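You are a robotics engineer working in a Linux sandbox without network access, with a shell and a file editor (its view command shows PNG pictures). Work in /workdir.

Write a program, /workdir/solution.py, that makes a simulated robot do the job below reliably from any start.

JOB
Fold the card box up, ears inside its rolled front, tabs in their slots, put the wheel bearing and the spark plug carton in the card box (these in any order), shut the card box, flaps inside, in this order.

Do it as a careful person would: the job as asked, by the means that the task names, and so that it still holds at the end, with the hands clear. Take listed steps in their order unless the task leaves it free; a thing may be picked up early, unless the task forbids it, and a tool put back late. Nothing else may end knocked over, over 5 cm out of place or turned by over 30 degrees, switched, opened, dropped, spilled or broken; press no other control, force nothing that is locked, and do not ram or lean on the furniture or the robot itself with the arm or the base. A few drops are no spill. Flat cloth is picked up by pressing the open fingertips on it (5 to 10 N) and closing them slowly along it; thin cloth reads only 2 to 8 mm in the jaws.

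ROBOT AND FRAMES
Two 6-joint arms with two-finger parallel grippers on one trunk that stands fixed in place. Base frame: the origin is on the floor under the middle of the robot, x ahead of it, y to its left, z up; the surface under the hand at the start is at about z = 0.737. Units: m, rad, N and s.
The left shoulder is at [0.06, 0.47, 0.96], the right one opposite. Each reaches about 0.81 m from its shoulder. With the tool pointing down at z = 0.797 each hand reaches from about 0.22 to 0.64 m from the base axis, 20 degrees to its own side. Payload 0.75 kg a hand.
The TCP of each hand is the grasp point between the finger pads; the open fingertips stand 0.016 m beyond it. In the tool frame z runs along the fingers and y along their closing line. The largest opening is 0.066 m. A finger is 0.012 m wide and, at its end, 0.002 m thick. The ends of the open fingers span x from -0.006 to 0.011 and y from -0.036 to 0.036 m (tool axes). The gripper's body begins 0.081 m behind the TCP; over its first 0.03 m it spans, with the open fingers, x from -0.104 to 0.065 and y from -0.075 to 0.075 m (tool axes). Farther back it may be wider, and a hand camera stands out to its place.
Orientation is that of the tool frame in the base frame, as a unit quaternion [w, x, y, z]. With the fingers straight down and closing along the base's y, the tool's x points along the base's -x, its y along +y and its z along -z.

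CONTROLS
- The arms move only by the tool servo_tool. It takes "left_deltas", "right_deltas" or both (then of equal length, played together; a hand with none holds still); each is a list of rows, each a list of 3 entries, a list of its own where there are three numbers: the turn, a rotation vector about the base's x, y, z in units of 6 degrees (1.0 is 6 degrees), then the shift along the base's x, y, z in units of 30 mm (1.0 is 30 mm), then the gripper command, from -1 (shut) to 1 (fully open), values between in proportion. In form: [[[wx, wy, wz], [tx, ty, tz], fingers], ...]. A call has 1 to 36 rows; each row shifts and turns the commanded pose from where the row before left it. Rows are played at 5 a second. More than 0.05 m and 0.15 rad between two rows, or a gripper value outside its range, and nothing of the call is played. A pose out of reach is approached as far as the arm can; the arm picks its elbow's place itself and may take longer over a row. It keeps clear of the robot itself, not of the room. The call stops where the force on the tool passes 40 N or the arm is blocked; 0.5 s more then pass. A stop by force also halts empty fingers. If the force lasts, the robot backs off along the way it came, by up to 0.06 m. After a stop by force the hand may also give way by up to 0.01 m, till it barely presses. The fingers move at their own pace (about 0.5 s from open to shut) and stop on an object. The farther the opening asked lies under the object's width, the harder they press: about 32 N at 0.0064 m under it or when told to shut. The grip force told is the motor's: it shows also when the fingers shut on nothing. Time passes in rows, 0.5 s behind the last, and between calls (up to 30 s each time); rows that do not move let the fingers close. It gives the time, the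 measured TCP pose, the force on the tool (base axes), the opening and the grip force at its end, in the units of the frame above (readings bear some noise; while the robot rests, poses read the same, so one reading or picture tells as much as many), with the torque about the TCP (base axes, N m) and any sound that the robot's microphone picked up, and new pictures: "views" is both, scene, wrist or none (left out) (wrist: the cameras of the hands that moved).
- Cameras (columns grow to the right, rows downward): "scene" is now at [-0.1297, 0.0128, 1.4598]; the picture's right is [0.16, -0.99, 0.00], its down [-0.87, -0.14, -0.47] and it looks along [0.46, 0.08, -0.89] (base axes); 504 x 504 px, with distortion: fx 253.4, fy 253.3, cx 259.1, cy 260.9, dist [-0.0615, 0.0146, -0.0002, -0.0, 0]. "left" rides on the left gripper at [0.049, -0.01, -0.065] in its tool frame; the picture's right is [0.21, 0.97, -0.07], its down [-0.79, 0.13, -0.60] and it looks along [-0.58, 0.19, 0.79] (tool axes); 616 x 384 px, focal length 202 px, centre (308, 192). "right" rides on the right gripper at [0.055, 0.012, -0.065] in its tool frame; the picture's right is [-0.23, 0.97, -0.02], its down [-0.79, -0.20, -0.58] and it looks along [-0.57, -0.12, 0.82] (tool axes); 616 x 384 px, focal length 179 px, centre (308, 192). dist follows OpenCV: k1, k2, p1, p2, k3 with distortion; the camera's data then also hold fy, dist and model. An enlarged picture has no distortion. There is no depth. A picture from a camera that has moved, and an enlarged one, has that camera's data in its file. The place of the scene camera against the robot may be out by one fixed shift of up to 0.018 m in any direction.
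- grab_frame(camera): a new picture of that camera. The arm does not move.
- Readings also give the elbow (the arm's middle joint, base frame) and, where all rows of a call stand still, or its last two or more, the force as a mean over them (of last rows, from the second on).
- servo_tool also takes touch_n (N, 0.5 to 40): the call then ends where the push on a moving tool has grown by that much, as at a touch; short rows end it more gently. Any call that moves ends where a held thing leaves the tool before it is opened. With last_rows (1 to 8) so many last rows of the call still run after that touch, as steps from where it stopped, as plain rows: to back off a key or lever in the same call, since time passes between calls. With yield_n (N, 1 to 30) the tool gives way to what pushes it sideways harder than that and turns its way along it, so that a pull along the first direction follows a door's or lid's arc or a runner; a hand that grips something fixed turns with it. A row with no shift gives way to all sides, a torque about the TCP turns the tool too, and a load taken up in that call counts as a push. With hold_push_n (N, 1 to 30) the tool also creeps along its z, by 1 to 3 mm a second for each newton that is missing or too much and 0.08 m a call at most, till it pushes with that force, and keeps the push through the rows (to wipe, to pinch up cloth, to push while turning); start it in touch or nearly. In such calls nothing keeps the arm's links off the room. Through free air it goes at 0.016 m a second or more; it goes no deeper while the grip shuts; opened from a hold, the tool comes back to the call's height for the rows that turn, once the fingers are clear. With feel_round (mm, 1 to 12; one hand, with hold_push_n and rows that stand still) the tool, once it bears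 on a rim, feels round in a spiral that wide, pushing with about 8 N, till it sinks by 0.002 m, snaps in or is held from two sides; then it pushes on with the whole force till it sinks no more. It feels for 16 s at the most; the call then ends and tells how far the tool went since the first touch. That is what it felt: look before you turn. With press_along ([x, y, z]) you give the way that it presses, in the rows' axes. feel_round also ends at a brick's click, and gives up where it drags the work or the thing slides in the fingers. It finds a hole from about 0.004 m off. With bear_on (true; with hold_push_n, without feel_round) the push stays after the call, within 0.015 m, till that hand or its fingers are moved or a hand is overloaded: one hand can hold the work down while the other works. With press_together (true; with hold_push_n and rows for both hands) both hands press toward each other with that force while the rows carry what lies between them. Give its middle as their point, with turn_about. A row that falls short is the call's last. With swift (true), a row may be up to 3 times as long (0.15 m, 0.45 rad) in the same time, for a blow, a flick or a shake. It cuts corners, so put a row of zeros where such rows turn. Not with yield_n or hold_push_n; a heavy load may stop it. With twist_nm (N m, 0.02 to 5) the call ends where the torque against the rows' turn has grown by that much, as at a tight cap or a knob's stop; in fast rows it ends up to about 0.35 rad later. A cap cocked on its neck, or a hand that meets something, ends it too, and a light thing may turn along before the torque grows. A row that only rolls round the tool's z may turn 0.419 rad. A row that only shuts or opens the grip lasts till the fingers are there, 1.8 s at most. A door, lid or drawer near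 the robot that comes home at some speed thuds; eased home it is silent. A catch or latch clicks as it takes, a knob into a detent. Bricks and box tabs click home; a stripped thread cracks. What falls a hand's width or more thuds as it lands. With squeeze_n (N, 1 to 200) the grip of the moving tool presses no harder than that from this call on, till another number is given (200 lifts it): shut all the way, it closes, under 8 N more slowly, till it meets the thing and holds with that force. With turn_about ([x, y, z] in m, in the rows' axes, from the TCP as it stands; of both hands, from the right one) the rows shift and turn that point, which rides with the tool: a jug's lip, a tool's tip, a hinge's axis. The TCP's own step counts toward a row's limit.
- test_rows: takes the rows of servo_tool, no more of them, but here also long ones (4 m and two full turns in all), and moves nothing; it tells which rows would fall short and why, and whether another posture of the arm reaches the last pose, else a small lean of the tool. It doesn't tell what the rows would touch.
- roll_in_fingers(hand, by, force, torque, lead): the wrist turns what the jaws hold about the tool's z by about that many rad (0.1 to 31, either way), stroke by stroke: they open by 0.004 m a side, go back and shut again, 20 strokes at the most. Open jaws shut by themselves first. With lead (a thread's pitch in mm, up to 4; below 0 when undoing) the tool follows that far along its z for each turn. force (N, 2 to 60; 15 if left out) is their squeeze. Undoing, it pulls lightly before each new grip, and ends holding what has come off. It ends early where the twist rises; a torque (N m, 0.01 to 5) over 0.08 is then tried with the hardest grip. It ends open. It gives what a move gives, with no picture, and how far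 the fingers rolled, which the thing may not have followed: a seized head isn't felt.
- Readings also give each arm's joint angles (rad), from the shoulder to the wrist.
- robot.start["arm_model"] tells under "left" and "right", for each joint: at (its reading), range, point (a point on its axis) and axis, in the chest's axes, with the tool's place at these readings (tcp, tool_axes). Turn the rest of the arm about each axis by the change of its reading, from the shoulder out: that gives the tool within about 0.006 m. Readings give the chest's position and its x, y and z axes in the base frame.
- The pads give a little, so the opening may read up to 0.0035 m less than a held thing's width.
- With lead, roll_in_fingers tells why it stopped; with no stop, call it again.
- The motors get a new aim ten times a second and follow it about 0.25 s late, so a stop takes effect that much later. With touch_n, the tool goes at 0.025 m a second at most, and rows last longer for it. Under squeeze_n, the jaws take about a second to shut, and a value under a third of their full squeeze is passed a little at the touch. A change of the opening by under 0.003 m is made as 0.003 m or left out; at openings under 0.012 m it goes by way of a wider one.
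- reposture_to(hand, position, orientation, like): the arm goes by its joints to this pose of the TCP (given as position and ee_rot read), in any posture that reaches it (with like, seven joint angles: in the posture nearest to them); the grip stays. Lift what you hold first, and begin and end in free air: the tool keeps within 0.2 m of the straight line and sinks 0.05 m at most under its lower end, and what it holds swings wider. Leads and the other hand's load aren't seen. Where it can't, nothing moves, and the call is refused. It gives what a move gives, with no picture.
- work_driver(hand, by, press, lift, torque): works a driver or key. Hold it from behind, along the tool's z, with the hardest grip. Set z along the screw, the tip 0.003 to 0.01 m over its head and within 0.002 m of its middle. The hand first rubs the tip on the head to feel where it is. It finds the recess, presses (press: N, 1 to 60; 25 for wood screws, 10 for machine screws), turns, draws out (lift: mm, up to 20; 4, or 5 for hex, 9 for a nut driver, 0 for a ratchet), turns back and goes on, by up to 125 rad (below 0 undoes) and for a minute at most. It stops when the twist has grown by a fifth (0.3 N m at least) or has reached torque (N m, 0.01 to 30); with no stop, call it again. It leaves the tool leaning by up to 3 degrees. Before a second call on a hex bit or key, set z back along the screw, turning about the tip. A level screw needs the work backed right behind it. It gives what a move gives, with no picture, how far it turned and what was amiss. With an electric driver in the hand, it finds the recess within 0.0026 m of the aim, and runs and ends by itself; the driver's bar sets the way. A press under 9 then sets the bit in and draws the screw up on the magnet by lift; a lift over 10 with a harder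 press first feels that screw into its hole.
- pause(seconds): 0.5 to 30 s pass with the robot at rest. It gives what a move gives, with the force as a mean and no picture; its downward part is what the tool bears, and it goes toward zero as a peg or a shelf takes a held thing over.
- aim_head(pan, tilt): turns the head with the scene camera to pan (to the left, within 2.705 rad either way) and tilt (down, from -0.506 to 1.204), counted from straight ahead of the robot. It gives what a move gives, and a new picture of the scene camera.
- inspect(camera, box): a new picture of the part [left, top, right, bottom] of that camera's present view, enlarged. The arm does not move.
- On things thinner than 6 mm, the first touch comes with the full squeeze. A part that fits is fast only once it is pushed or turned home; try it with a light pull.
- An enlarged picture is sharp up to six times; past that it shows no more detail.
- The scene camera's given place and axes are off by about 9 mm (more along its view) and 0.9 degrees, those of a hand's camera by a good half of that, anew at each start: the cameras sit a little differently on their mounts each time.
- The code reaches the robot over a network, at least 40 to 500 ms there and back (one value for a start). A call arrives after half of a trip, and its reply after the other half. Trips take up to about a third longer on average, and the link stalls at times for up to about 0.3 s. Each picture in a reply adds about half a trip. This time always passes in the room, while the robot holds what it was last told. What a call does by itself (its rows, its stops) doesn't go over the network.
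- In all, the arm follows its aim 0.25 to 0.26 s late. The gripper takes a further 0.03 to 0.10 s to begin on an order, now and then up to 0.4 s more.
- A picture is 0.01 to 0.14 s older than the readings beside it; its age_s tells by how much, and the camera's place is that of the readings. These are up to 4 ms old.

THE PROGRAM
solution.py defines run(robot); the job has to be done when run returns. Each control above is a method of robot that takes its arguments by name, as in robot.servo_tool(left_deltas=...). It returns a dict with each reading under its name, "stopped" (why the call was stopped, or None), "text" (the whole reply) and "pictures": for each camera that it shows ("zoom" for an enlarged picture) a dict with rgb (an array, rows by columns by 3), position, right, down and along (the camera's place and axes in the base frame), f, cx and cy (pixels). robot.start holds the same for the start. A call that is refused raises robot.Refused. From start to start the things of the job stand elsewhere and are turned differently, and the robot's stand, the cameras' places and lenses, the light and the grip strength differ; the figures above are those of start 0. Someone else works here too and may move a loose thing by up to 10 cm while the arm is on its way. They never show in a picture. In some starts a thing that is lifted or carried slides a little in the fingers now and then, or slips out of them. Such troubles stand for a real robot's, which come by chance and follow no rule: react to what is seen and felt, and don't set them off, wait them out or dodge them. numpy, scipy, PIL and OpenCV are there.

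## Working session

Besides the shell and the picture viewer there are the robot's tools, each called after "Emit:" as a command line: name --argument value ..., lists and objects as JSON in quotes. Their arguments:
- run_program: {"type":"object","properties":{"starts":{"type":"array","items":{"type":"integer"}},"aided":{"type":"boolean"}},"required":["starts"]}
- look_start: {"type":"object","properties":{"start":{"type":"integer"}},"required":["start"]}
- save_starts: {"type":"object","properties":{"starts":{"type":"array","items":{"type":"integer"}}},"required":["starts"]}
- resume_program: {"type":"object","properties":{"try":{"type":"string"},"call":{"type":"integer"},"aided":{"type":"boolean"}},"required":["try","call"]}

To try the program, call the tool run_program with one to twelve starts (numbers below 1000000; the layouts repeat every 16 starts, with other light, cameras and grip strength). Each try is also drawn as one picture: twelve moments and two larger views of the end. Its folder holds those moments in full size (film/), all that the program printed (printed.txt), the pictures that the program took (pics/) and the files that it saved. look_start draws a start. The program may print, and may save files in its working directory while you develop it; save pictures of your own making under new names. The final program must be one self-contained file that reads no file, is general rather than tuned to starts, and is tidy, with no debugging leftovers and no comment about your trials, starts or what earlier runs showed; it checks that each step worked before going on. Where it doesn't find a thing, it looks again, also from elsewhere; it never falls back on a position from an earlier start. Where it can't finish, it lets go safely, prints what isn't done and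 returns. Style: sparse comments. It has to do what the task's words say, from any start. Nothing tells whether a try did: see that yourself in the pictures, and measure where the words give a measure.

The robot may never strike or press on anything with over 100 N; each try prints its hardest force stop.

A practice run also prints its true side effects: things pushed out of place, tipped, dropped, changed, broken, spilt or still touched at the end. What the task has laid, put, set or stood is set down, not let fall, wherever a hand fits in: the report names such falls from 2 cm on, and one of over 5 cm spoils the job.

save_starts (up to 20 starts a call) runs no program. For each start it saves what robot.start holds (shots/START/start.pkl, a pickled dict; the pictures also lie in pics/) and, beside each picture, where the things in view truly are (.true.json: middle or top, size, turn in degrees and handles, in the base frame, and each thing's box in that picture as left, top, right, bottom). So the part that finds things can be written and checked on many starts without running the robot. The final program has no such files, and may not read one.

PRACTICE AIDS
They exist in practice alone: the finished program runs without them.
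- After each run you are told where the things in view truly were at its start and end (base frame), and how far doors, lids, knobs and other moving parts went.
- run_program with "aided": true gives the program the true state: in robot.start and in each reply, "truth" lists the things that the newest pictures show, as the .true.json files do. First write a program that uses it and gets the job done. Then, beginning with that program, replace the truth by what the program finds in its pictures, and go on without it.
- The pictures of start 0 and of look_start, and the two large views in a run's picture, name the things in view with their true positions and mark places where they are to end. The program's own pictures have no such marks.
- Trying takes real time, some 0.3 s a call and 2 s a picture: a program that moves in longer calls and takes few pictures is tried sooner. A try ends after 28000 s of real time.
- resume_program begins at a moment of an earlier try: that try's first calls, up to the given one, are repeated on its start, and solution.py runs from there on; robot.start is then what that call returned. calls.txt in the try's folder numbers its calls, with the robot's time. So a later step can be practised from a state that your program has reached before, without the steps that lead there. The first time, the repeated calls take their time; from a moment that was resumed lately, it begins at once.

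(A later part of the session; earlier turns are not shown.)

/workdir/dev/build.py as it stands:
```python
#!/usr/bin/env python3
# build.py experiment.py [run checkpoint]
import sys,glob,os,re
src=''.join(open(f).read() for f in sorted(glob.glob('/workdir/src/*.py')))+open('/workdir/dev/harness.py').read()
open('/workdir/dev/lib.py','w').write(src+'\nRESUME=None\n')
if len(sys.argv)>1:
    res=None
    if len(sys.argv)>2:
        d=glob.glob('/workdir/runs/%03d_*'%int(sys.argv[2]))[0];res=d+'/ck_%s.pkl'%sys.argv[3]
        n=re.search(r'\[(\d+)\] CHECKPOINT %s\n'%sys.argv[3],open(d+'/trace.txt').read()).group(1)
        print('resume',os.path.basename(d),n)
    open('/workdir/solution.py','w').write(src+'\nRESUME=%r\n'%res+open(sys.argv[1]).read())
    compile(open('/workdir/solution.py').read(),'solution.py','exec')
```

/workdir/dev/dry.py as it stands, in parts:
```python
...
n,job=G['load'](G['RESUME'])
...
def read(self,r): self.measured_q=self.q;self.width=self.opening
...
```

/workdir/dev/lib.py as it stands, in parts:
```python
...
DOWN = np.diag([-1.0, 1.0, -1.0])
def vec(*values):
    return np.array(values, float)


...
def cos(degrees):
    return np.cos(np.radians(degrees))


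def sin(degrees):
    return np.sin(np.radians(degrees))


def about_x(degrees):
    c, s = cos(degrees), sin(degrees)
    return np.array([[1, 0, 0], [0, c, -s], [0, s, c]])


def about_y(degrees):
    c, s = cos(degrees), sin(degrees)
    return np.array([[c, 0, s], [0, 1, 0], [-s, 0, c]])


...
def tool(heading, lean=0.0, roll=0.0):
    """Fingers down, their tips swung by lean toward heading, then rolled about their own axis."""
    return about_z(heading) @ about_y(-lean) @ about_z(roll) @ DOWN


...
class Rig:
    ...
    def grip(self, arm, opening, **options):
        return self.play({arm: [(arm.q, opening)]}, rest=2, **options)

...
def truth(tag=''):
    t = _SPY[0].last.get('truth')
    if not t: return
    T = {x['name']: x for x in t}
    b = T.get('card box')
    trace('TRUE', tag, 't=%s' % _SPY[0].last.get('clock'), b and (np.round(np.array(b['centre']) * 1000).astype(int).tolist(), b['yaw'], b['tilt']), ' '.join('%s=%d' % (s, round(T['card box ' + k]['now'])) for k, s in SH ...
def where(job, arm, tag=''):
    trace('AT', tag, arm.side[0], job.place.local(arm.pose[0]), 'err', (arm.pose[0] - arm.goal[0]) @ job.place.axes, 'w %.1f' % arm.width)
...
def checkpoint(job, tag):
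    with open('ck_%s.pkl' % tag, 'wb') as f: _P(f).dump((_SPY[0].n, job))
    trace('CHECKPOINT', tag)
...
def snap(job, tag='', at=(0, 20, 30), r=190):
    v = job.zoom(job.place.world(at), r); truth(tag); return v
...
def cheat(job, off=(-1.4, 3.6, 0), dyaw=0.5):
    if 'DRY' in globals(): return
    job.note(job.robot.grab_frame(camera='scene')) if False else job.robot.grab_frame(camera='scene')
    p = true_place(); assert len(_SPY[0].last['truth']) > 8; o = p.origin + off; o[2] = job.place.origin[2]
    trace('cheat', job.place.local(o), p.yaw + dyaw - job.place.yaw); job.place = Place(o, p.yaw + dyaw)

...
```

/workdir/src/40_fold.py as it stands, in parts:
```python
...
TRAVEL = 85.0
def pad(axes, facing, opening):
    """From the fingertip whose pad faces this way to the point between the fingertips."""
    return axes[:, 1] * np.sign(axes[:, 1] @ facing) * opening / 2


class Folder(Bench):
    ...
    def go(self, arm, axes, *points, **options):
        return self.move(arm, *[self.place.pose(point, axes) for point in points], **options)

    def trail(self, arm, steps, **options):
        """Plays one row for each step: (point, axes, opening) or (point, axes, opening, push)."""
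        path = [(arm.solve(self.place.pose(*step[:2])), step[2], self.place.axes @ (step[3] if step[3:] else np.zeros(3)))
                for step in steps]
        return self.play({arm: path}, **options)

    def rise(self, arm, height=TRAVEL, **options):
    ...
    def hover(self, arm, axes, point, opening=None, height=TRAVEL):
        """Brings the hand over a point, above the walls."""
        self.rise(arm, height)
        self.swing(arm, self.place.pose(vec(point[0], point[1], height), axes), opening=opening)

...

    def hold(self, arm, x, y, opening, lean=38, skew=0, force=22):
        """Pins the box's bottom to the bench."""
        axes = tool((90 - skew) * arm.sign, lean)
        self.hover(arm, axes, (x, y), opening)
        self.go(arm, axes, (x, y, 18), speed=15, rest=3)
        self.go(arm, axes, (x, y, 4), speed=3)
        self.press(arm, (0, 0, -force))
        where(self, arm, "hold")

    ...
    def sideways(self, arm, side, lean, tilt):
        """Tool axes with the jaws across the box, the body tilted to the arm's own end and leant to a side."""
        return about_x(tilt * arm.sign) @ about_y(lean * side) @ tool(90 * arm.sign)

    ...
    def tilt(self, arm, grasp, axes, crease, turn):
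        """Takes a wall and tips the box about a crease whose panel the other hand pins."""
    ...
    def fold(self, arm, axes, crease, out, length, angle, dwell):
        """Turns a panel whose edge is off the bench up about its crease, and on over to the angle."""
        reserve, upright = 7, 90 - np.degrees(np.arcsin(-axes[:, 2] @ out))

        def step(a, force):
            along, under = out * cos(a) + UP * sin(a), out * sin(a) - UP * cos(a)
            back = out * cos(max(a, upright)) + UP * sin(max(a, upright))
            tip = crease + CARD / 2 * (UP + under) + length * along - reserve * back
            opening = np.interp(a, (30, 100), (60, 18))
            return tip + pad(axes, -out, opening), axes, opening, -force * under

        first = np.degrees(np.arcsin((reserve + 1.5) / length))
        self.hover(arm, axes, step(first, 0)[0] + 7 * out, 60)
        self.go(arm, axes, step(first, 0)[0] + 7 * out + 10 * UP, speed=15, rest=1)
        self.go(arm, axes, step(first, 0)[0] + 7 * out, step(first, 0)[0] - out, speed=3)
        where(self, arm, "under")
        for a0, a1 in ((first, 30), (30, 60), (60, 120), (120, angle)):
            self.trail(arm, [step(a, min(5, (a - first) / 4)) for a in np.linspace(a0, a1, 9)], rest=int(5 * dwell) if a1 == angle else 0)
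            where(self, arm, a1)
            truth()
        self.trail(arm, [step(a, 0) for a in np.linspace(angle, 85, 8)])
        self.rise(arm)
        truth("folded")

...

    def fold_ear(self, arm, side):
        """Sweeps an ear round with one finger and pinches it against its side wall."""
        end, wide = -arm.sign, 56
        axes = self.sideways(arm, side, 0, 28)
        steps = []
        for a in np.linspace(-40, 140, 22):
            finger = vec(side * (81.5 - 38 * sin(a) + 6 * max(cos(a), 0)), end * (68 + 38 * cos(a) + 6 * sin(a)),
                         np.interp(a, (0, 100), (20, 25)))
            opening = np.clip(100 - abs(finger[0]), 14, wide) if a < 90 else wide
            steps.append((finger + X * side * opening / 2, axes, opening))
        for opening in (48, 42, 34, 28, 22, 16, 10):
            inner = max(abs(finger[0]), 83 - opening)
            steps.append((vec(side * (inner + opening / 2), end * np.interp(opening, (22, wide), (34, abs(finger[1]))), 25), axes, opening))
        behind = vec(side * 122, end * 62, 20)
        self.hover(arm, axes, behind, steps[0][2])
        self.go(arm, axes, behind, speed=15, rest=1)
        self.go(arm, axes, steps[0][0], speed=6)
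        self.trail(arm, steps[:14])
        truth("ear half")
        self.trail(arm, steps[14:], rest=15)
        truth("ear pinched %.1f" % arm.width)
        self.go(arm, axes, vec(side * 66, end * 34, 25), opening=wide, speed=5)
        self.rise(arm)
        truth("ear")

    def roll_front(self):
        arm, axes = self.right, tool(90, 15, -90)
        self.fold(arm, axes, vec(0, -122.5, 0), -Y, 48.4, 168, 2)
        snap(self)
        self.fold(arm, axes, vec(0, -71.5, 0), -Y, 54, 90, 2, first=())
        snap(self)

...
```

```bash
cd /workdir && ./t && ./sh 4 4 0.7
```

```text
/workdir/runs/024_start12 04_13:26
[103] AT hold r [ 1.2 -49.1 5.6] err [1.2 0.9 1.6] w 39.9
[104] cheat [-1.7 -2. 0. ] -0.29
[108] ear half ([384, 70, 753], -8.0, 3) nS=108 fS=82 nFE=-38 fFE=-11 nBE=37 fBE=-11 FW=3 BW=-12 LID=9 nW=1
[109] TEXT ['stops so far: 1, the hardest at 43 N', 'stopped in row 2 (left hand): the force on the tool passed its limit at 43 N (the readings are from after the stop); the commanded pose is now the measured one']
[109] EXC Traceback (most recent call last): File "solution.py", line 782, in run main(spy, job) ~~~~^^^^^^^^^^ File "solution.py", line 834, in main job.fold_ear(L,-1);snap(job) ~~~~~~~~~~~~^^^^^^ File "solution.py", line 693, in fold_ear self.trail(arm, steps[14:], rest=15) ~~~~~~~~~~^^^^^^^^^^^^^^^^^^^^^^^^^^ File "solution.py", line 561, in trail return self.play({arm: path}, **options) ~~~~~~~~~^^^^^^^^^^^^^^^^^^^^^^^^ File "solution.py", line 264, in play raise Failed(f"a move was cut short: {reply['stopped'] or 'out of reach'}") <run_path>.Failed: a move was cut short: stopped in row 2 (left hand): the force on the tool passed its limit at 43 N (the readings are from after the stop); the commanded pose is now the measured one
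[109] end ([387, 68, 753], -8.0, 3) nS=108 fS=82 nFE=-38 fFE=-11 nBE=38 fBE=-11 FW=3 BW=-12 LID=9 nW=1
```

View /workdir/v/a.png

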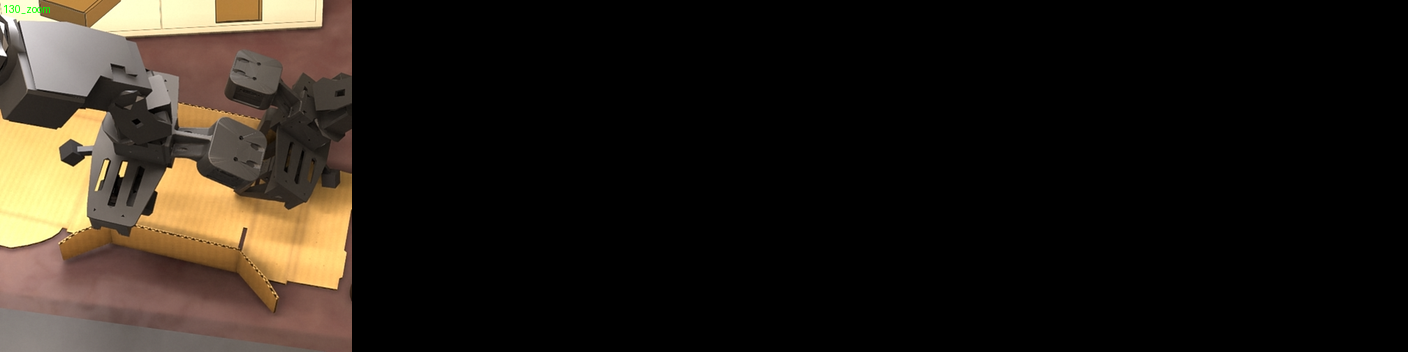

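```bash
cd /workdir && python3 - <<'E'
s=open('src/40_fold.py').read()
s=s.replace("""        self.hover(arm, axes, (x, y), opening)
        self.go(arm, axes, (x, y, 18), speed=15, rest=3)
""","""        self.hover(arm, axes, (x - slide, y), opening)
        self.go(arm, axes, (x - slide, y, 20), (x, y, 16), speed=15, rest=3)
""").replace("skew=0, force=22)","skew=0, force=22, slide=0)")
s=s.replace('''        truth("ear half")''','''        truth("ear half");where(self,arm)''')
open('src/40_fold.py','w').write(s)
E
cat > exp/e8.py <<'E'
def main(robot, job):
    L,R=job.arms
    job.hover(L,tool(-90,25),(0,130))
    job.hover(R,tool(90,25),(0,-130))
    for side in (1,-1):
        job.hold(L,35*side,50,60,slide=15*side);cheat(job);snap(job)
        job.fold_ear(R,side);snap(job)
        job.hover(R,tool(90,25),(0,-130))
    checkpoint(job,'ears')
E
python3 dev/build.py exp/e8.py 22 side2 && python3 dev/dry.py
```

```text
resume 022_start12 97
![124] move<go<fold_ear rows 6 gap (92, 17, 17) plate 10 table 23 xmax 444 r sh<36 el>96 wr 23..30 roll -39..-33 dq 1
![125] move<go<fold_ear rows 6 gap (95, 17, 17) plate 10 table 23 xmax 444 r sh<35 el>98 wr 20..22 roll -47..-40 dq 1
![126] trail<fold_ear rows 14 gap (86, 17, 17) plate 11 table 23 xmax 444 r sh<35 el>98 wr 20..25 roll -55..-47 dq 1
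dry done, 69 s
```

Emit:
resume_program --try "022_start12" --call 97 --aided true

```text
start 12: the program ran to its end; ended at 294 s after 36 calls; force stops 0; side effects: parts box is still touched; picture: runs/025_start12/film.png
truly, at the start (base frame, m): card box middle [0.394, 0.09, 0.749], turned -7.0 degrees; wheel bearing middle [0.288, -0.126, 0.756], turned -68.0 degrees; card box inside top [0.395, 0.092, 0.751], turned -7.0 degrees; spark plug carton middle [0.56, -0.132, 0.758], turned -9.0 degrees; card box left side middle [0.29, 0.104, 0.749], turned to -0.0 degrees (shut 90.0, open 0.0); card box left back ear middle [0.302, 0.198, 0.749], turned to 0.0 degrees (shut 90.0, open 0.0); card box back wall middle [0.407, 0.185, 0.749], turned to -0.0 degrees (shut 90.0, open 0.0); card box left front ear middle [0.277, 0.007, 0.749], turned to -0.0 degrees (shut 90.0, open 0.0); card box front wall middle [0.382, -0.005, 0.749], turned to -0.0 degrees (shut 90.0, open 0.0); card box wall top middle [0.379, -0.032, 0.749], turned to -0.0 degrees (shut 90.0, open 0.0); card box inner wall middle [0.375, -0.059, 0.749], turned to 0.0 degrees (shut 90.0, open 0.0); card box right side middle [0.499, 0.076, 0.749], turned to -0.0 degrees (shut 90.0, open 0.0); card box left lid wing middle [0.324, 0.29, 0.749], turned to 0.0 degrees (shut 90.0, open 0.0); card box lid middle [0.418, 0.275, 0.749], turned to -0.0 degrees (shut 90.0, open 0.0); card box right back ear middle [0.511, 0.171, 0.749], turned to 0.0 degrees (shut 90.0, open 0.0); card box right front ear middle [0.487, -0.02, 0.749], turned to -0.0 degrees (shut 90.0, open 0.0)
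truly, at the end (base frame, m): card box middle [0.379, 0.079, 0.749], turned -7.0 degrees; wheel bearing middle [0.288, -0.126, 0.756], turned -68.0 degrees; card box inside top [0.379, 0.08, 0.751], turned -7.0 degrees; card box back wall middle [0.391, 0.174, 0.749], turned to 0.0 degrees (shut 90.0, open 0.0); card box left side middle [0.295, 0.089, 0.773], turned to 82.9 degrees (shut 90.0, open 0.0); card box left back ear middle [0.29, 0.179, 0.771], turned to -38.3 degrees (shut 90.0, open 0.0); card box wall top middle [0.365, -0.044, 0.75], turned to -0.0 degrees (shut 90.0, open 0.0); card box inner wall middle [0.361, -0.07, 0.75], turned to -0.0 degrees (shut 90.0, open 0.0); card box front wall middle [0.368, -0.017, 0.749], turned to 0.2 degrees (shut 90.0, open 0.0); card box left front ear middle [0.316, 0.021, 0.777], turned to 96.9 degrees (shut 90.0, open 0.0); card box right front ear middle [0.43, 0.008, 0.78], turned to 98.2 degrees (shut 90.0, open 0.0); card box right back ear middle [0.482, 0.162, 0.771], turned to -11.2 degrees (shut 90.0, open 0.0); card box right side middle [0.466, 0.068, 0.773], turned to 76.1 degrees (shut 90.0, open 0.0); card box lid middle [0.401, 0.264, 0.749], turned to -0.0 degrees (shut 90.0, open 0.0); card box left lid wing middle [0.307, 0.278, 0.75], turned to 1.4 degrees (shut 90.0, open 0.0); card box right lid wing middle [0.496, 0.255, 0.75], turned to 1.4 degrees (shut 90.0, open 0.0)
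truly, parts that move: card box left side turns from 90 (shut) to 0 (open) degrees: -0 at the start, -0 to 88.8 on the way, 82.9 at the end; card box left back ear turns from 90 (shut) to 0 (open) degrees: 0 at the start, -38.4 to 0 on the way, -38.3 at the end; card box back wall turns from 90 (shut) to 0 (open) degrees: -0 at the start, -0 to -0 on the way, 0 at the end; card box left front ear turns from 90 (shut) to 0 (open) degrees: -0 at the start, -38.3 to 169.7 on the way, 96.9 at the end; card box front wall turns from 90 (shut) to 0 (open) degrees: -0 at the start, -0 to 0.3 on the way, 0.2 at the end; card box wall top turns from 90 (shut) to 0 (open) degrees: -0 at the start, -0 to -0 on the way, -0 at the end; card box inner wall turns from 90 (shut) to 0 (open) degrees: 0 at the start, 0 to 0 on the way, -0 at the end; card box right side turns from 90 (shut) to 0 (open) degrees: -0 at the start, -0 to 81.5 on the way, 76.1 at the end
```

```bash
cd /workdir && ./t && ./sh 4 4 0.7
```

```text
/workdir/runs/025_start12 04_13:30
[105] AT hold l [39.1 47.1 6.4] err [ 4.1 -2.9 2.4] w 58.9
[106] cheat [-1.2 -1. 0. ] -0.28
[107]  t=None ([382, 76, 749], -7.0, 0) nS=87 fS=78 nFE=-38 fFE=-11 nBE=-38 fBE=-11 nW=1 fW=1
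[111] ear half ([381, 77, 749], -7.0, 0) nS=87 fS=79 nFE=-38 fFE=69 nBE=-38 fBE=-11 nW=1 fW=1
[111] AT  r [ 75.9 -87.4 26.3] err [ 2.2 -1.6 2.7] w 52.4
[112] ear pinched 9.5 ([380, 77, 749], -7.0, 0) nS=87 fS=80 nFE=-38 fFE=172 nBE=-38 fBE=-11 nW=1 fW=1
[114] ear ([380, 77, 749], -7.0, 0) nS=87 fS=76 nFE=-38 fFE=98 nBE=-38 fBE=-11 nW=1 fW=1
[115]  t=None ([380, 77, 749], -7.0, 0) nS=87 fS=76 nFE=-38 fFE=98 nBE=-38 fBE=-11 nW=1 fW=1
[122] AT hold l [-31.8 49. 6.6] err [ 3.2 -1. 2.6] w 60.0
[123] cheat [-3.1 1.7 0. ] -0.16
[124]  t=None ([379, 78, 749], -7.0, 0) nS=87 fS=76 nFE=-38 fFE=98 nBE=-38 fBE=-11 nW=1 fW=1
[128] ear half ([379, 78, 749], -7.0, 0) nS=88 fS=76 nFE=71 fFE=98 nBE=-38 fBE=-11 nW=1 fW=1
[128] AT  r [-74.7 -85.7 24.6] err [-1. 0.1 1.1] w 52.8
[129] ear pinched 9.9 ([379, 79, 749], -7.0, 0) nS=89 fS=76 nFE=170 fFE=98 nBE=-38 fBE=-11 nW=1 fW=1
[131] ear ([379, 79, 749], -7.0, 0) nS=83 fS=76 nFE=97 fFE=98 nBE=-38 fBE=-11 nW=1 fW=1
[132]  t=None ([379, 79, 749], -7.0, 0) nS=83 fS=76 nFE=97 fFE=98 nBE=-38 fBE=-11 nW=1 fW=1
[133] CHECKPOINT ears
[133] end ([379, 79, 749], -7.0, 0) nS=83 fS=76 nFE=97 fFE=98 nBE=-38 fBE=-11 nW=1 fW=1
```

View /workdir/v/a.png

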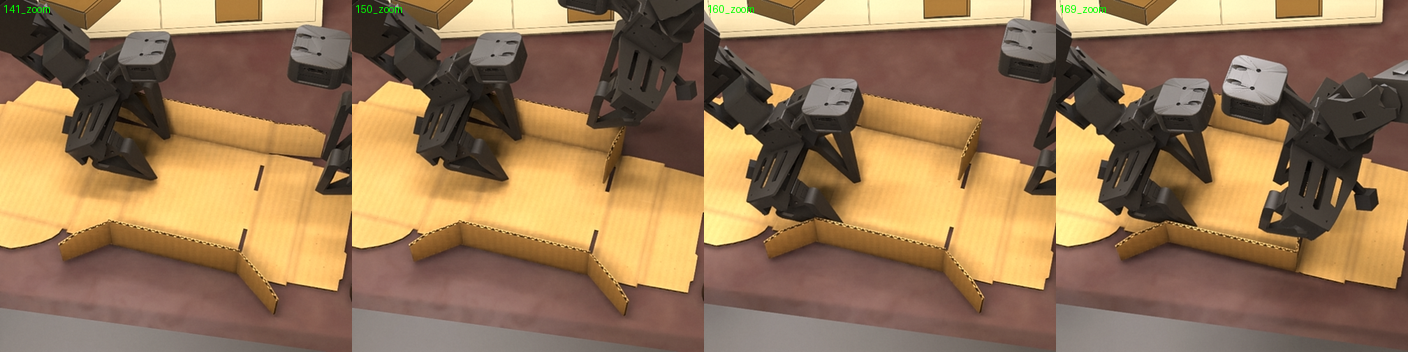

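```bash
cd /workdir && python3 - <<'E'
s=open('src/40_fold.py').read()
a=s.index('    def roll_front')
s=s[:a]+'''    def lengthways(self, lean, tilt=16):
        """Tool axes of the right hand with the jaws along the box."""
        return about_x(lean) @ about_y(-tilt) @ DOWN

    def roll_front(self):
        """Stands the front wall up with one finger, rolls the inner wall over the ears and pinches it home."""
        arm = self.right

        def step(y, z, lean, opening, push=(0, 0, 0)):
            axes = self.lengthways(lean)
            return vec(0, y, z) + pad(axes, -Y, opening), axes, opening, vec(*push)

        up = [step(-71.5 - 92 * cos(a) - 3 * sin(a), 1.5 + 92 * sin(a) - 3 * cos(a), 32, np.interp(a, (40, 90), (14, 56)))
              for a in np.arange(30, 90, 4.0)]
        over = [step(-71.5 + 44 * sin(a) - 3 * cos(a), 49.4 + 44 * cos(a) + 1.5 * sin(a), np.interp(a, (30, 90), (32, 15)),
                     np.interp(a, (60, 90), (56, 50)), (5 * cos(a), 5 * cos(a), -5 * sin(a)) * vec(0, 1, 1)) for a in np.arange(0, 90, 5.0)]
        down = []
        for a in np.arange(0, 91, 5.0):
            y, lean = -65.5 + 38 * cos(a) + 1.5 * sin(a), np.interp(a, (0, 20), (15, 0))
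            down.append(step(y, max(49.4 - 38 * sin(a) + 1.5 * cos(a), 14), lean, (y + 74) / cos(lean), (0, 0, -5 * cos(a))))
        self.hover(arm, up[0][1], up[0][0] - 20 * Y, 14, 110)
        self.go(arm, up[0][1], up[0][0] - 20 * Y, up[0][0], speed=10)
        for part in (up, over[:9], over[9:], down[:6], down[6:12], down[12:]):
            self.trail(arm, part)
            where(self, arm)
            snap(self, '', (0, -60, 30), 130)
        self.grip(arm, 0)
        truth("pinch %.1f" % arm.width)
        self.grip(arm, 30)
        self.rise(arm)
        truth("rolled")
'''
open('src/40_fold.py','w').write(s)
E
cat > exp/e9.py <<'E'
def main(robot, job):
    L,R=job.arms
    job.hover(L,tool(-90,25),(0,130))
    job.hold(R,0,-88,0);cheat(job)
    job.tilt(L,vec(84,40,26),job.sideways(L,1,0,35),vec(0,-71.5,1.5),32*X)
    job.hover(L,tool(-90,25),(0,130));truth()
    job.hover(R,tool(90,25),(0,-150))
    job.hold(L,25,45,50,force=26);cheat(job)
    checkpoint(job,'fwbroke')
    job.fold(R,job.lengthways(15),vec(0,-71.5,0),-Y,99.4,90,0)
    cheat(job)
    checkpoint(job,'fwup')
    job.roll_front()
    checkpoint(job,'rolled')
E
python3 - <<'E'
s=open('/workdir/src/40_fold.py').read()
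s=s.replace("""        self.trail(arm, [step(a, 0) for a in np.linspace(angle, 85, 8)])
        self.rise(arm)
""","""        self.trail(arm, [step(a, 0) for a in np.linspace(angle, 0.55 * angle, 8)])
        self.rise(arm, max(TRAVEL, length + 15))
""").replace("((first, 30), (30, 60), (60, 120), (120, angle))","((first, 30), (30, 60), (60, (60 + angle) / 2), ((60 + angle) / 2, angle))")
open('/workdir/src/40_fold.py','w').write(s)
E
python3 dev/build.py exp/e9.py 25 ears && python3 dev/dry.py
```

```text
resume 025_start12 133
FAILED 165 the right hand cannot reach [357. -96. 801.] [ 50.  23. 120.  42.   6.  16.] ['roll_front', 'go', 'move', 'play']
dry done, 68 s
```

```bash
cd /workdir && python3 - <<'E'
s=open('/workdir/src/40_fold.py').read()
s=s.replace("axes = self.lengthways(lean)\n","axes = self.lengthways(lean, 16 - lean / 2)\n")
open('/workdir/src/40_fold.py','w').write(s)
E
sed -i 's/job.lengthways(15)/job.lengthways(15,0)/' exp/e9.py
python3 dev/build.py exp/e9.py 25 ears && python3 dev/dry.py
```

```text
resume 025_start12 133
dry done, 93 s
```

Emit:
resume_program --try "025_start12" --call 133 --aided true

```text
start 12: the program ran to its end; ended at 393 s after 52 calls; force stops 0; side effects: parts box is still touched; picture: runs/026_start12/film.png
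truly, at the start (base frame, m): card box middle [0.394, 0.09, 0.749], turned -7.0 degrees; wheel bearing middle [0.288, -0.126, 0.756], turned -68.0 degrees; card box inside top [0.395, 0.092, 0.751], turned -7.0 degrees; spark plug carton middle [0.56, -0.132, 0.758], turned -9.0 degrees; card box left side middle [0.29, 0.104, 0.749], turned to -0.0 degrees (shut 90.0, open 0.0); card box left back ear middle [0.302, 0.198, 0.749], turned to 0.0 degrees (shut 90.0, open 0.0); card box back wall middle [0.407, 0.185, 0.749], turned to -0.0 degrees (shut 90.0, open 0.0); card box left front ear middle [0.277, 0.007, 0.749], turned to -0.0 degrees (shut 90.0, open 0.0); card box front wall middle [0.382, -0.005, 0.749], turned to -0.0 degrees (shut 90.0, open 0.0); card box wall top middle [0.379, -0.032, 0.749], turned to -0.0 degrees (shut 90.0, open 0.0); card box inner wall middle [0.375, -0.059, 0.749], turned to 0.0 degrees (shut 90.0, open 0.0); card box right side middle [0.499, 0.076, 0.749], turned to -0.0 degrees (shut 90.0, open 0.0); card box left lid wing middle [0.324, 0.29, 0.749], turned to 0.0 degrees (shut 90.0, open 0.0); card box lid middle [0.418, 0.275, 0.749], turned to -0.0 degrees (shut 90.0, open 0.0); card box right back ear middle [0.511, 0.171, 0.749], turned to 0.0 degrees (shut 90.0, open 0.0); card box right front ear middle [0.487, -0.02, 0.749], turned to -0.0 degrees (shut 90.0, open 0.0)
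truly, at the end (base frame, m): card box middle [0.377, 0.077, 0.749], turned -7.0 degrees; wheel bearing middle [0.288, -0.126, 0.756], turned -68.0 degrees; card box inside top [0.378, 0.079, 0.751], turned -7.0 degrees; spark plug carton middle [0.56, -0.132, 0.758], turned -9.0 degrees; card box back wall middle [0.39, 0.172, 0.749], turned to 0.0 degrees (shut 90.0, open 0.0); card box right back ear middle [0.479, 0.16, 0.772], turned to -11.2 degrees (shut 90.0, open 0.0); card box right side middle [0.462, 0.067, 0.773], turned to 81.9 degrees (shut 90.0, open 0.0); card box left front ear middle [0.314, 0.02, 0.777], turned to 96.1 degrees (shut 90.0, open 0.0); card box right front ear middle [0.425, 0.006, 0.777], turned to 97.4 degrees (shut 90.0, open 0.0); card box wall top middle [0.362, -0.041, 0.77], turned to -0.2 degrees (shut 90.0, open 0.0); card box front wall middle [0.366, -0.016, 0.759], turned to 23.2 degrees (shut 90.0, open 0.0); card box inner wall middle [0.359, -0.065, 0.78], turned to 0.1 degrees (shut 90.0, open 0.0); card box left side middle [0.294, 0.088, 0.773], turned to 82.8 degrees (shut 90.0, open 0.0); card box left back ear middle [0.289, 0.179, 0.771], turned to -38.3 degrees (shut 90.0, open 0.0); card box lid middle [0.401, 0.262, 0.749], turned to -0.0 degrees (shut 90.0, open 0.0); card box right lid wing middle [0.496, 0.253, 0.75], turned to 1.3 degrees (shut 90.0, open 0.0)
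truly, parts that move: card box left side turns from 90 (shut) to 0 (open) degrees: -0 at the start, -0 to 88.8 on the way, 82.8 at the end; card box left back ear turns from 90 (shut) to 0 (open) degrees: 0 at the start, -38.4 to 0 on the way, -38.3 at the end; card box back wall turns from 90 (shut) to 0 (open) degrees: -0 at the start, -1 to -0 on the way, 0 at the end; card box left front ear turns from 90 (shut) to 0 (open) degrees: -0 at the start, -38.3 to 169.7 on the way, 96.1 at the end; card box front wall turns from 90 (shut) to 0 (open) degrees: -0 at the start, -0 to 55.2 on the way, 23.2 at the end; card box wall top turns from 90 (shut) to 0 (open) degrees: -0 at the start, -0.2 to 9 on the way, -0.2 at the end; card box inner wall turns from 90 (shut) to 0 (open) degrees: 0 at the start, 0 to 7.9 on the way, 0.1 at the end; card box right side turns from 90 (shut) to 0 (open) degrees: -0 at the start, -0 to 89 on the way, 81.9 at the end
```

```bash
cd /workdir && ./t && ./sh 6 3 0.8
```

```text
/workdir/runs/026_start12 04_13:34
[140] AT hold r [ 1.9 -87.8 5.2] err [1.9 0.2 1.2] w 0.0
[141] cheat [-1.7 0.8 0. ] 0.16
[144] width 2.30
[145] tilted ([376, 68, 787], -7.0, 31) nS=83 fS=88 fFE=97 nBE=-38 fBE=-11 FW=31 BW=-1 nW=1 fW=1
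[149]  ([378, 78, 749], -7.0, 0) nS=83 fS=82 fFE=97 nBE=-38 fBE=-11 nW=1 fW=1
[156] AT hold l [26.7 43.2 6. ] err [ 1.7 -1.8 2. ] w 50.2
[157] cheat [ 0.4 -1.8 0. ] -0.49
[157] CHECKPOINT fwbroke
[160] AT under r [ 1.8 -140.1 10.3] err [ 1.8 -1.3 0.8] w 60.0
[161] AT 30 r [ 2.6 -122.5 56.8] err [2.6 5.1 5.9] w 60.4
[161]  ([378, 77, 749], -7.0, 0) nS=83 fS=82 fFE=97 nBE=-38 fBE=-11 FW=28 WT=8 IW=6 nW=1 fW=1
[162] AT 60 r [ 1.6 -95.6 92.8] err [1.6 4.8 7.3] w 42.2
[162]  ([378, 77, 749], -7.0, 0) nS=83 fS=82 fFE=97 nBE=-38 fBE=-11 FW=55 WT=9 IW=8 nW=1 fW=1
[163] AT 75.00 r [ 0.3 -75.2 100.7] err [0.3 5.7 6.1] w 33.4
[163]  ([378, 77, 749], -7.0, 0) nS=83 fS=82 fFE=97 nBE=-38 fBE=-11 FW=23 nW=1 fW=1
[164] AT 90 r [ -1. -55.1 100.8] err [-1. 6.3 3.8] w 24.3
[164]  ([378, 77, 749], -7.0, 0) nS=83 fS=82 fFE=97 nBE=-38 fBE=-11 FW=23 nW=1 fW=1
[166] folded ([378, 77, 749], -7.0, 0) nS=83 fS=82 fFE=97 nBE=-38 fBE=-11 FW=23 nW=1 fW=1
[167] cheat [0. 0. 0.] 0.00
[167] CHECKPOINT fwup
[170] AT  r [ 2.3 -103. 80.5] err [2.3 0.2 1.4] w 52.8
[171]  t=None ([378, 77, 749], -7.0, 0) nS=83 fS=82 nFE=96 fFE=97 nBE=-38 fBE=-11 FW=23 fW=1
[172] AT  r [ -0.5 -68.9 67.9] err [-0.5 1.1 -2.5] w 55.9
[173]  t=None ([377, 77, 749], -7.0, 0) nS=83 fS=82 nFE=96 fFE=97 nBE=-38 fBE=-11 FW=23 fW=1
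[174] AT  r [ -1. -55.4 39.4] err [-1. -3. -8.2] w 52.8
[175]  t=None ([377, 77, 749], -7.0, 0) nS=83 fS=82 nFE=96 fFE=97 nBE=-38 fBE=-11 FW=23 nW=1 fW=1
[176] AT  r [ -1.1 -56.4 24.8] err [-1.1 -4.2 -9.9] w 44.8
[177]  t=None ([377, 77, 749], -7.0, 0) nS=83 fS=82 nFE=96 fFE=97 nBE=-38 fBE=-11 FW=23 fW=1
[178] AT  r [ -0.8 -57.9 14.7] err [-0.8 0.4 -4.4] w 30.8
[179]  t=None ([377, 77, 749], -7.0, 0) nS=83 fS=82 nFE=96 fFE=97 nBE=-38 fBE=-11 FW=23 fW=1
[180] AT  r [ -0. -66.4 13.5] err [-0. 2.6 -0.5] w 9.5
[181]  t=None ([377, 77, 749], -7.0, 0) nS=83 fS=82 nFE=96 fFE=97 nBE=-38 fBE=-11 FW=23 fW=1
[182] pinch 0.0 ([377, 77, 749], -7.0, 0) nS=83 fS=82 nFE=96 fFE=97 nBE=-38 fBE=-11 FW=23 fW=1
[185] rolled ([377, 77, 749], -7.0, 0) nS=83 fS=82 nFE=96 fFE=97 nBE=-38 fBE=-11 FW=23 fW=1
[185] CHECKPOINT rolled
[185] end ([377, 77, 749], -7.0, 0) nS=83 fS=82 nFE=96 fFE=97 nBE=-38 fBE=-11 FW=23 fW=1
```

```bash
cd /workdir && python3 - <<'E'
s=open('/workdir/src/40_fold.py').read()
s=s.replace("length * along - reserve * back","length * along - np.interp(a, (first, 30), (reserve, 4 + length / 7)) * back")
s=s.replace("min(5, (a - first) / 4)","min(230 / length, (a - first) / 4)")
s=s.replace("-71.5 - 92 * cos(a) - 3 * sin(a), 1.5 + 92 * sin(a) - 3 * cos(a)","-71.5 - 99 * cos(a) - 3, 99 * sin(a) - 12")
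s=s.replace("-71.5 + 44 * sin(a) - 3 * cos(a), 49.4 + 44 * cos(a)","-71.5 + 40 * sin(a) - 3 * cos(a), 49.4 + 38 * cos(a)")
s=s.replace("-65.5 + 38 * cos(a)","-65.5 + 34 * cos(a)").replace("49.4 - 38 * sin(a)","49.4 - 34 * sin(a)").replace("(56, 50)","(56, 46)")
open('/workdir/src/40_fold.py','w').write(s)
E
cat > exp/e9.py <<'E'
def main(robot, job):
    L,R=job.arms
    job.fold(R,job.lengthways(15,0),vec(0,-71.5,0),-Y,99.4,90,0)
    cheat(job)
    checkpoint(job,'fwup')
    job.roll_front()
    checkpoint(job,'rolled')
E
python3 dev/build.py exp/e9.py 26 fwbroke && python3 dev/dry.py
sed -i 's/> 0.6)/> 1.6)/' dev/harness.py; python3 dev/build.py exp/e9.py 26 fwbroke
```

```text
resume 026_start12 157
dry done, 48 s
resume 026_start12 157
```

Emit:
resume_program --try "026_start12" --call 157 --aided true

```text
start 12: the program ran to its end; ended at 397 s after 28 calls; force stops 0; side effects: parts box is still touched; parts box inner is still touched; picture: runs/027_start12/film.png
truly, at the start (base frame, m): card box middle [0.394, 0.09, 0.749], turned -7.0 degrees; wheel bearing middle [0.288, -0.126, 0.756], turned -68.0 degrees; card box inside top [0.395, 0.092, 0.751], turned -7.0 degrees; spark plug carton middle [0.56, -0.132, 0.758], turned -9.0 degrees; card box left side middle [0.29, 0.104, 0.749], turned to -0.0 degrees (shut 90.0, open 0.0); card box left back ear middle [0.302, 0.198, 0.749], turned to 0.0 degrees (shut 90.0, open 0.0); card box back wall middle [0.407, 0.185, 0.749], turned to -0.0 degrees (shut 90.0, open 0.0); card box left front ear middle [0.277, 0.007, 0.749], turned to -0.0 degrees (shut 90.0, open 0.0); card box front wall middle [0.382, -0.005, 0.749], turned to -0.0 degrees (shut 90.0, open 0.0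); card box wall top middle [0.379, -0.032, 0.749], turned to -0.0 degrees (shut 90.0, open 0.0); card box inner wall middle [0.375, -0.059, 0.749], turned to 0.0 degrees (shut 90.0, open 0.0); card box right side middle [0.499, 0.076, 0.749], turned to -0.0 degrees (shut 90.0, open 0.0); card box left lid wing middle [0.324, 0.29, 0.749], turned to 0.0 degrees (shut 90.0, open 0.0); card box lid middle [0.418, 0.275, 0.749], turned to -0.0 degrees (shut 90.0, open 0.0); card box right back ear middle [0.511, 0.171, 0.749], turned to 0.0 degrees (shut 90.0, open 0.0); card box right front ear middle [0.487, -0.02, 0.749], turned to -0.0 degrees (shut 90.0, open 0.0)
truly, at the end (base frame, m): card box middle [0.378, 0.078, 0.749], turned -7.0 degrees; wheel bearing middle [0.288, -0.126, 0.756], turned -68.0 degrees; card box inside top [0.378, 0.08, 0.751], turned -7.0 degrees; spark plug carton middle [0.56, -0.132, 0.758], turned -9.0 degrees; card box inner wall middle [0.366, -0.013, 0.817], turned to 18.7 degrees (shut 90.0, open 0.0); card box back wall middle [0.39, 0.173, 0.749], turned to 0.0 degrees (shut 90.0, open 0.0); card box wall top middle [0.365, -0.022, 0.791], turned to 39.4 degrees (shut 90.0, open 0.0); card box right back ear middle [0.479, 0.161, 0.772], turned to -11.2 degrees (shut 90.0, open 0.0); card box right side middle [0.462, 0.067, 0.773], turned to 81.9 degrees (shut 90.0, open 0.0); card box front wall middle [0.367, -0.007, 0.769], turned to 53.0 degrees (shut 90.0, open 0.0); card box right front ear middle [0.425, 0.007, 0.777], turned to 96.5 degrees (shut 90.0, open 0.0); card box left front ear middle [0.317, 0.02, 0.774], turned to 95.6 degrees (shut 90.0, open 0.0); card box left side middle [0.296, 0.088, 0.774], turned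 to 88.0 degrees (shut 90.0, open 0.0); card box left back ear middle [0.291, 0.179, 0.773], turned to -38.3 degrees (shut 90.0, open 0.0); card box lid middle [0.401, 0.263, 0.749], turned to -0.0 degrees (shut 90.0, open 0.0); card box right lid wing middle [0.496, 0.254, 0.75], turned to 1.3 degrees (shut 90.0, open 0.0)
truly, parts that move: card box left side turns from 90 (shut) to 0 (open) degrees: -0 at the start, -0 to 88.9 on the way, 88 at the end; card box left back ear turns from 90 (shut) to 0 (open) degrees: 0 at the start, -38.3 to 0 on the way, -38.3 at the end; card box back wall turns from 90 (shut) to 0 (open) degrees: -0 at the start, -1 to -0 on the way, 0 at the end; card box left front ear turns from 90 (shut) to 0 (open) degrees: -0 at the start, -0 to 115 on the way, 95.6 at the end; card box front wall turns from 90 (shut) to 0 (open) degrees: -0 at the start, -0 to 92.8 on the way, 53 at the end; card box wall top turns from 90 (shut) to 0 (open) degrees: -0 at the start, -0 to 70.6 on the way, 39.4 at the end; card box inner wall turns from 90 (shut) to 0 (open) degrees: 0 at the start, 0 to 36.3 on the way, 18.7 at the end; card box right side turns from 90 (shut) to 0 (open) degrees: -0 at the start, -0 to 89.1 on the way, 81.9 at the end
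```

```bash
cd /workdir && ./t && ./sh 6 3 0.8
```

```text
/workdir/runs/027_start12 04_13:37
[160] AT under r [ 2. -139.8 10.2] err [ 2. -0.9 0.7] w 60.0
[161] AT 30 r [ 4. -125. 42.3] err [ 4. -0.3 2.2] w 60.8
[161]  ([378, 77, 749], -7.0, 0) nS=83 fS=82 nFE=96 fFE=97 nBE=-38 fBE=-11 FW=23 WT=6 IW=5
[162] AT 60 r [ 2.2 -97.7 76.8] err [ 2.2 -0.2 2.1] w 42.6
[162]  ([378, 77, 749], -7.0, 0) nS=83 fS=82 nFE=96 fFE=97 nBE=-38 fBE=-11 FW=51 WT=9 IW=8
[163] AT 75.00 r [ 2.5 -77.8 86.4] err [2.5 0.3 2.5] w 33.4
[163]  ([378, 77, 749], -7.0, 0) nS=83 fS=82 nFE=96 fFE=97 nBE=-38 fBE=-11 FW=69 WT=8 IW=6
[164] AT 90 r [ 2.4 -59.6 89.1] err [2.4 1.8 3.2] w 25.5
[164]  ([378, 77, 749], -7.0, 0) nS=83 fS=82 nFE=96 fFE=97 nBE=-38 fBE=-11 FW=85 WT=7 IW=6
[166] folded ([378, 77, 749], -7.0, 0) nS=83 fS=82 nFE=96 fFE=97 nBE=-38 fBE=-11 FW=41
[167] cheat [0. 0. 0.] 0.00
[167] CHECKPOINT fwup
[170] AT  r [ 2.6 -104.7 74.1] err [ 2.6 -0.9 1.3] w 52.8
[171]  t=None ([378, 77, 749], -7.0, 0) nS=83 fS=82 nFE=96 fFE=97 nBE=-38 fBE=-11 FW=82 WT=4 IW=3
[172] AT  r [ 1.2 -72.2 67.3] err [1.2 0.3 1.4] w 55.9
[173]  t=None ([377, 77, 749], -7.0, 0) nS=82 fS=82 nFE=115 fFE=111 nBE=-38 fBE=-11 FW=93 WT=21 IW=13
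[174] AT  r [ 1.3 -56.5 49.5] err [ 1.3 -1.7 2. ] w 47.1
[175]  t=None ([377, 77, 749], -7.0, 0) nS=83 fS=83 nFE=111 fFE=110 nBE=-38 fBE=-11 FW=92 WT=64 IW=15
[176] AT  r [ 3.4 -51. 49.7] err [ 3.4 3. 13.3] w 39.5
[177]  t=None ([378, 77, 749], -7.0, 0) nS=86 fS=86 nFE=110 fFE=110 nBE=-38 fBE=-11 FW=91 WT=64 IW=30
[178] AT  r [ 3.6 -52.9 49.2] err [ 3.6 6.5 26.8] w 32.3
[179]  t=None ([378, 78, 749], -7.0, 0) nS=87 fS=87 nFE=110 fFE=110 nBE=-38 fBE=-11 FW=91 WT=64 IW=32
[180] AT  r [ 3.9 -57.2 49.3] err [ 3.9 11.8 33.9] w 23.6
[181]  t=None ([378, 78, 749], -7.0, 0) nS=88 fS=87 nFE=110 fFE=109 nBE=-38 fBE=-11 FW=91 WT=62 IW=36
[182] pinch 19.0 ([378, 78, 749], -7.0, 0) nS=89 fS=89 nFE=110 fFE=109 nBE=-38 fBE=-11 FW=91 WT=65 IW=36
[185] rolled ([378, 78, 749], -7.0, 0) nS=88 fS=82 nFE=96 fFE=96 nBE=-38 fBE=-11 FW=58 WT=41 IW=19
[185] CHECKPOINT rolled
[185] end ([378, 78, 749], -7.0, 0) nS=88 fS=82 nFE=96 fFE=96 nBE=-38 fBE=-11 FW=58 WT=41 IW=19
```

View /workdir/v/a.png

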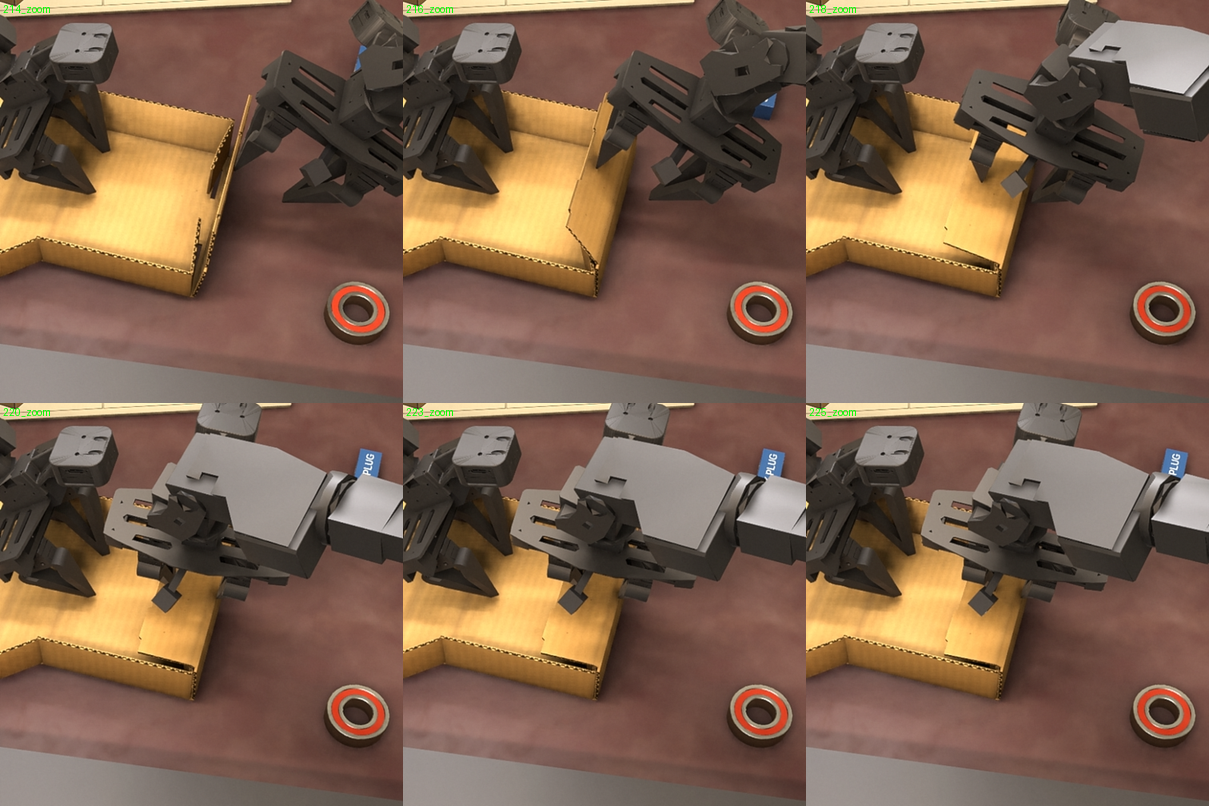

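```bash
cd /workdir && python3 - <<'E'
s=open('/workdir/src/40_fold.py').read()
a=s.index('    def fold_ear'); b=s.index('    def lengthways')
s=s[:a]+'''    def fold_ear(self, arm, side, pinch):
        """Sweeps an ear round with one finger. Only a pinch against its side wall makes it stay square."""
        end, wide = -arm.sign, 56
        axes = self.sideways(arm, side, 0, 28)
        steps = []
        for a in np.arange(-40, 141 if pinch else 116, 8.5):
            finger = vec(side * (81.5 - 38 * sin(a) + 6 * max(cos(a), 0)), end * (68 + 38 * cos(a) + 6 * sin(a)),
                         np.interp(a, (0, 100), (20, 25)))
            opening = np.clip(100 - abs(finger[0]), 14, wide) if a < 90 else wide
            steps.append((finger + X * side * opening / 2, axes, opening))
        for opening in (48, 42, 34, 28, 22, 16, 10) if pinch else ():
            inner = max(abs(finger[0]), 83 - opening)
            steps.append((vec(side * (inner + opening / 2), end * np.interp(opening, (22, wide), (34, abs(finger[1]))), 25), axes, opening))
        behind = vec(side * 122, end * 62, 20)
        self.hover(arm, axes, behind, steps[0][2])
        self.go(arm, axes, behind, speed=15, rest=1)
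        self.go(arm, axes, steps[0][0], speed=6)
        self.trail(arm, steps, rest=10 if pinch else 0)
        truth("ear in %.1f" % arm.width)
        if pinch:
            self.go(arm, axes, vec(side * 66, end * 34, 25), opening=wide, speed=5)
        else:
            self.trail(arm, steps[:9:-2])
        self.rise(arm)
        truth("ear")

'''+s[b:]
s=s.replace("(y + 74) / cos(lean)","(y + 75.5) / cos(lean)")
open('/workdir/src/40_fold.py','w').write(s)
E
cat > exp/e8.py <<'E'
def main(robot, job):
    L,R=job.arms
    job.hover(L,tool(-90,25),(0,130))
    job.hover(R,tool(90,25),(0,-130))
    for side in (1,-1):
        job.hold(L,35*side,50,60,slide=15*side);cheat(job)
        job.fold_ear(R,side,False)
        job.hover(R,tool(90,25),(0,-130))
    checkpoint(job,'ears')
    job.hover(L,tool(-90,25),(0,130))
    job.hold(R,0,-137,0);cheat(job)
    job.tilt(L,vec(84,20,26),job.sideways(L,1,0,35),vec(0,-112,1.5),38*X)
    job.hover(L,tool(-90,25),(0,130));truth()
    job.hover(R,tool(90,25),(0,-150))
    job.hold(L,25,45,50,force=26);cheat(job);truth()
    checkpoint(job,'fwbroke')
    job.fold(R,job.lengthways(15,0),vec(0,-71.5,0),-Y,98,90,0)
    cheat(job)
    checkpoint(job,'fwup')
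    job.roll_front()
    checkpoint(job,'rolled')
E
python3 dev/build.py exp/e8.py 22 side2 && python3 dev/dry.py
```

```text
resume 022_start12 97
![120] move<go<fold_ear rows 6 gap (92, 17, 17) plate 10 table 23 xmax 444 r sh<36 el>96 wr 23..30 roll -39..-33 dq 1
![121] move<go<fold_ear rows 6 gap (95, 17, 17) plate 10 table 23 xmax 444 r sh<35 el>98 wr 20..22 roll -47..-40 dq 1
![122] trail<fold_ear rows 19 gap (61, 17, 17) plate 11 table 23 xmax 444 r sh<38 el>91 wr 20..28 roll -55..-45 dq 1
![136] trail<tilt rows 25 gap (69, 17, 17) plate 104 table 22 xmax 558 l sh<61 el>24 wr 46..94 roll -94..-48 dq 10
![137] trail<tilt rows 10 gap (69, 17, 17) plate 104 table 22 xmax 558 l sh<61 el>24 wr 46..94 roll -94..-48 dq 17
dry done, 151 s
```

```bash
cd /workdir && sed -i 's/vec(84,20,26),job.sideways(L,1,0,35),vec(0,-112,1.5),38\*X/vec(-84,35,26),job.sideways(L,1,0,38),vec(0,-112,1.5),38*X/' exp/e8.py && python3 dev/build.py exp/e8.py 22 side2 && python3 dev/dry.py | tail -3
```

```text
resume 022_start12 97
![122] trail<fold_ear rows 19 gap (61, 17, 17) plate 11 table 23 xmax 444 r sh<38 el>91 wr 20..28 roll -55..-45 dq 1
![137] trail<tilt rows 10 gap (70, 17, 17) plate 65 table 22 xmax 438 l sh<26 el>88 wr 29..64 roll -126..-36 dq 17
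dry done, 151 s
```

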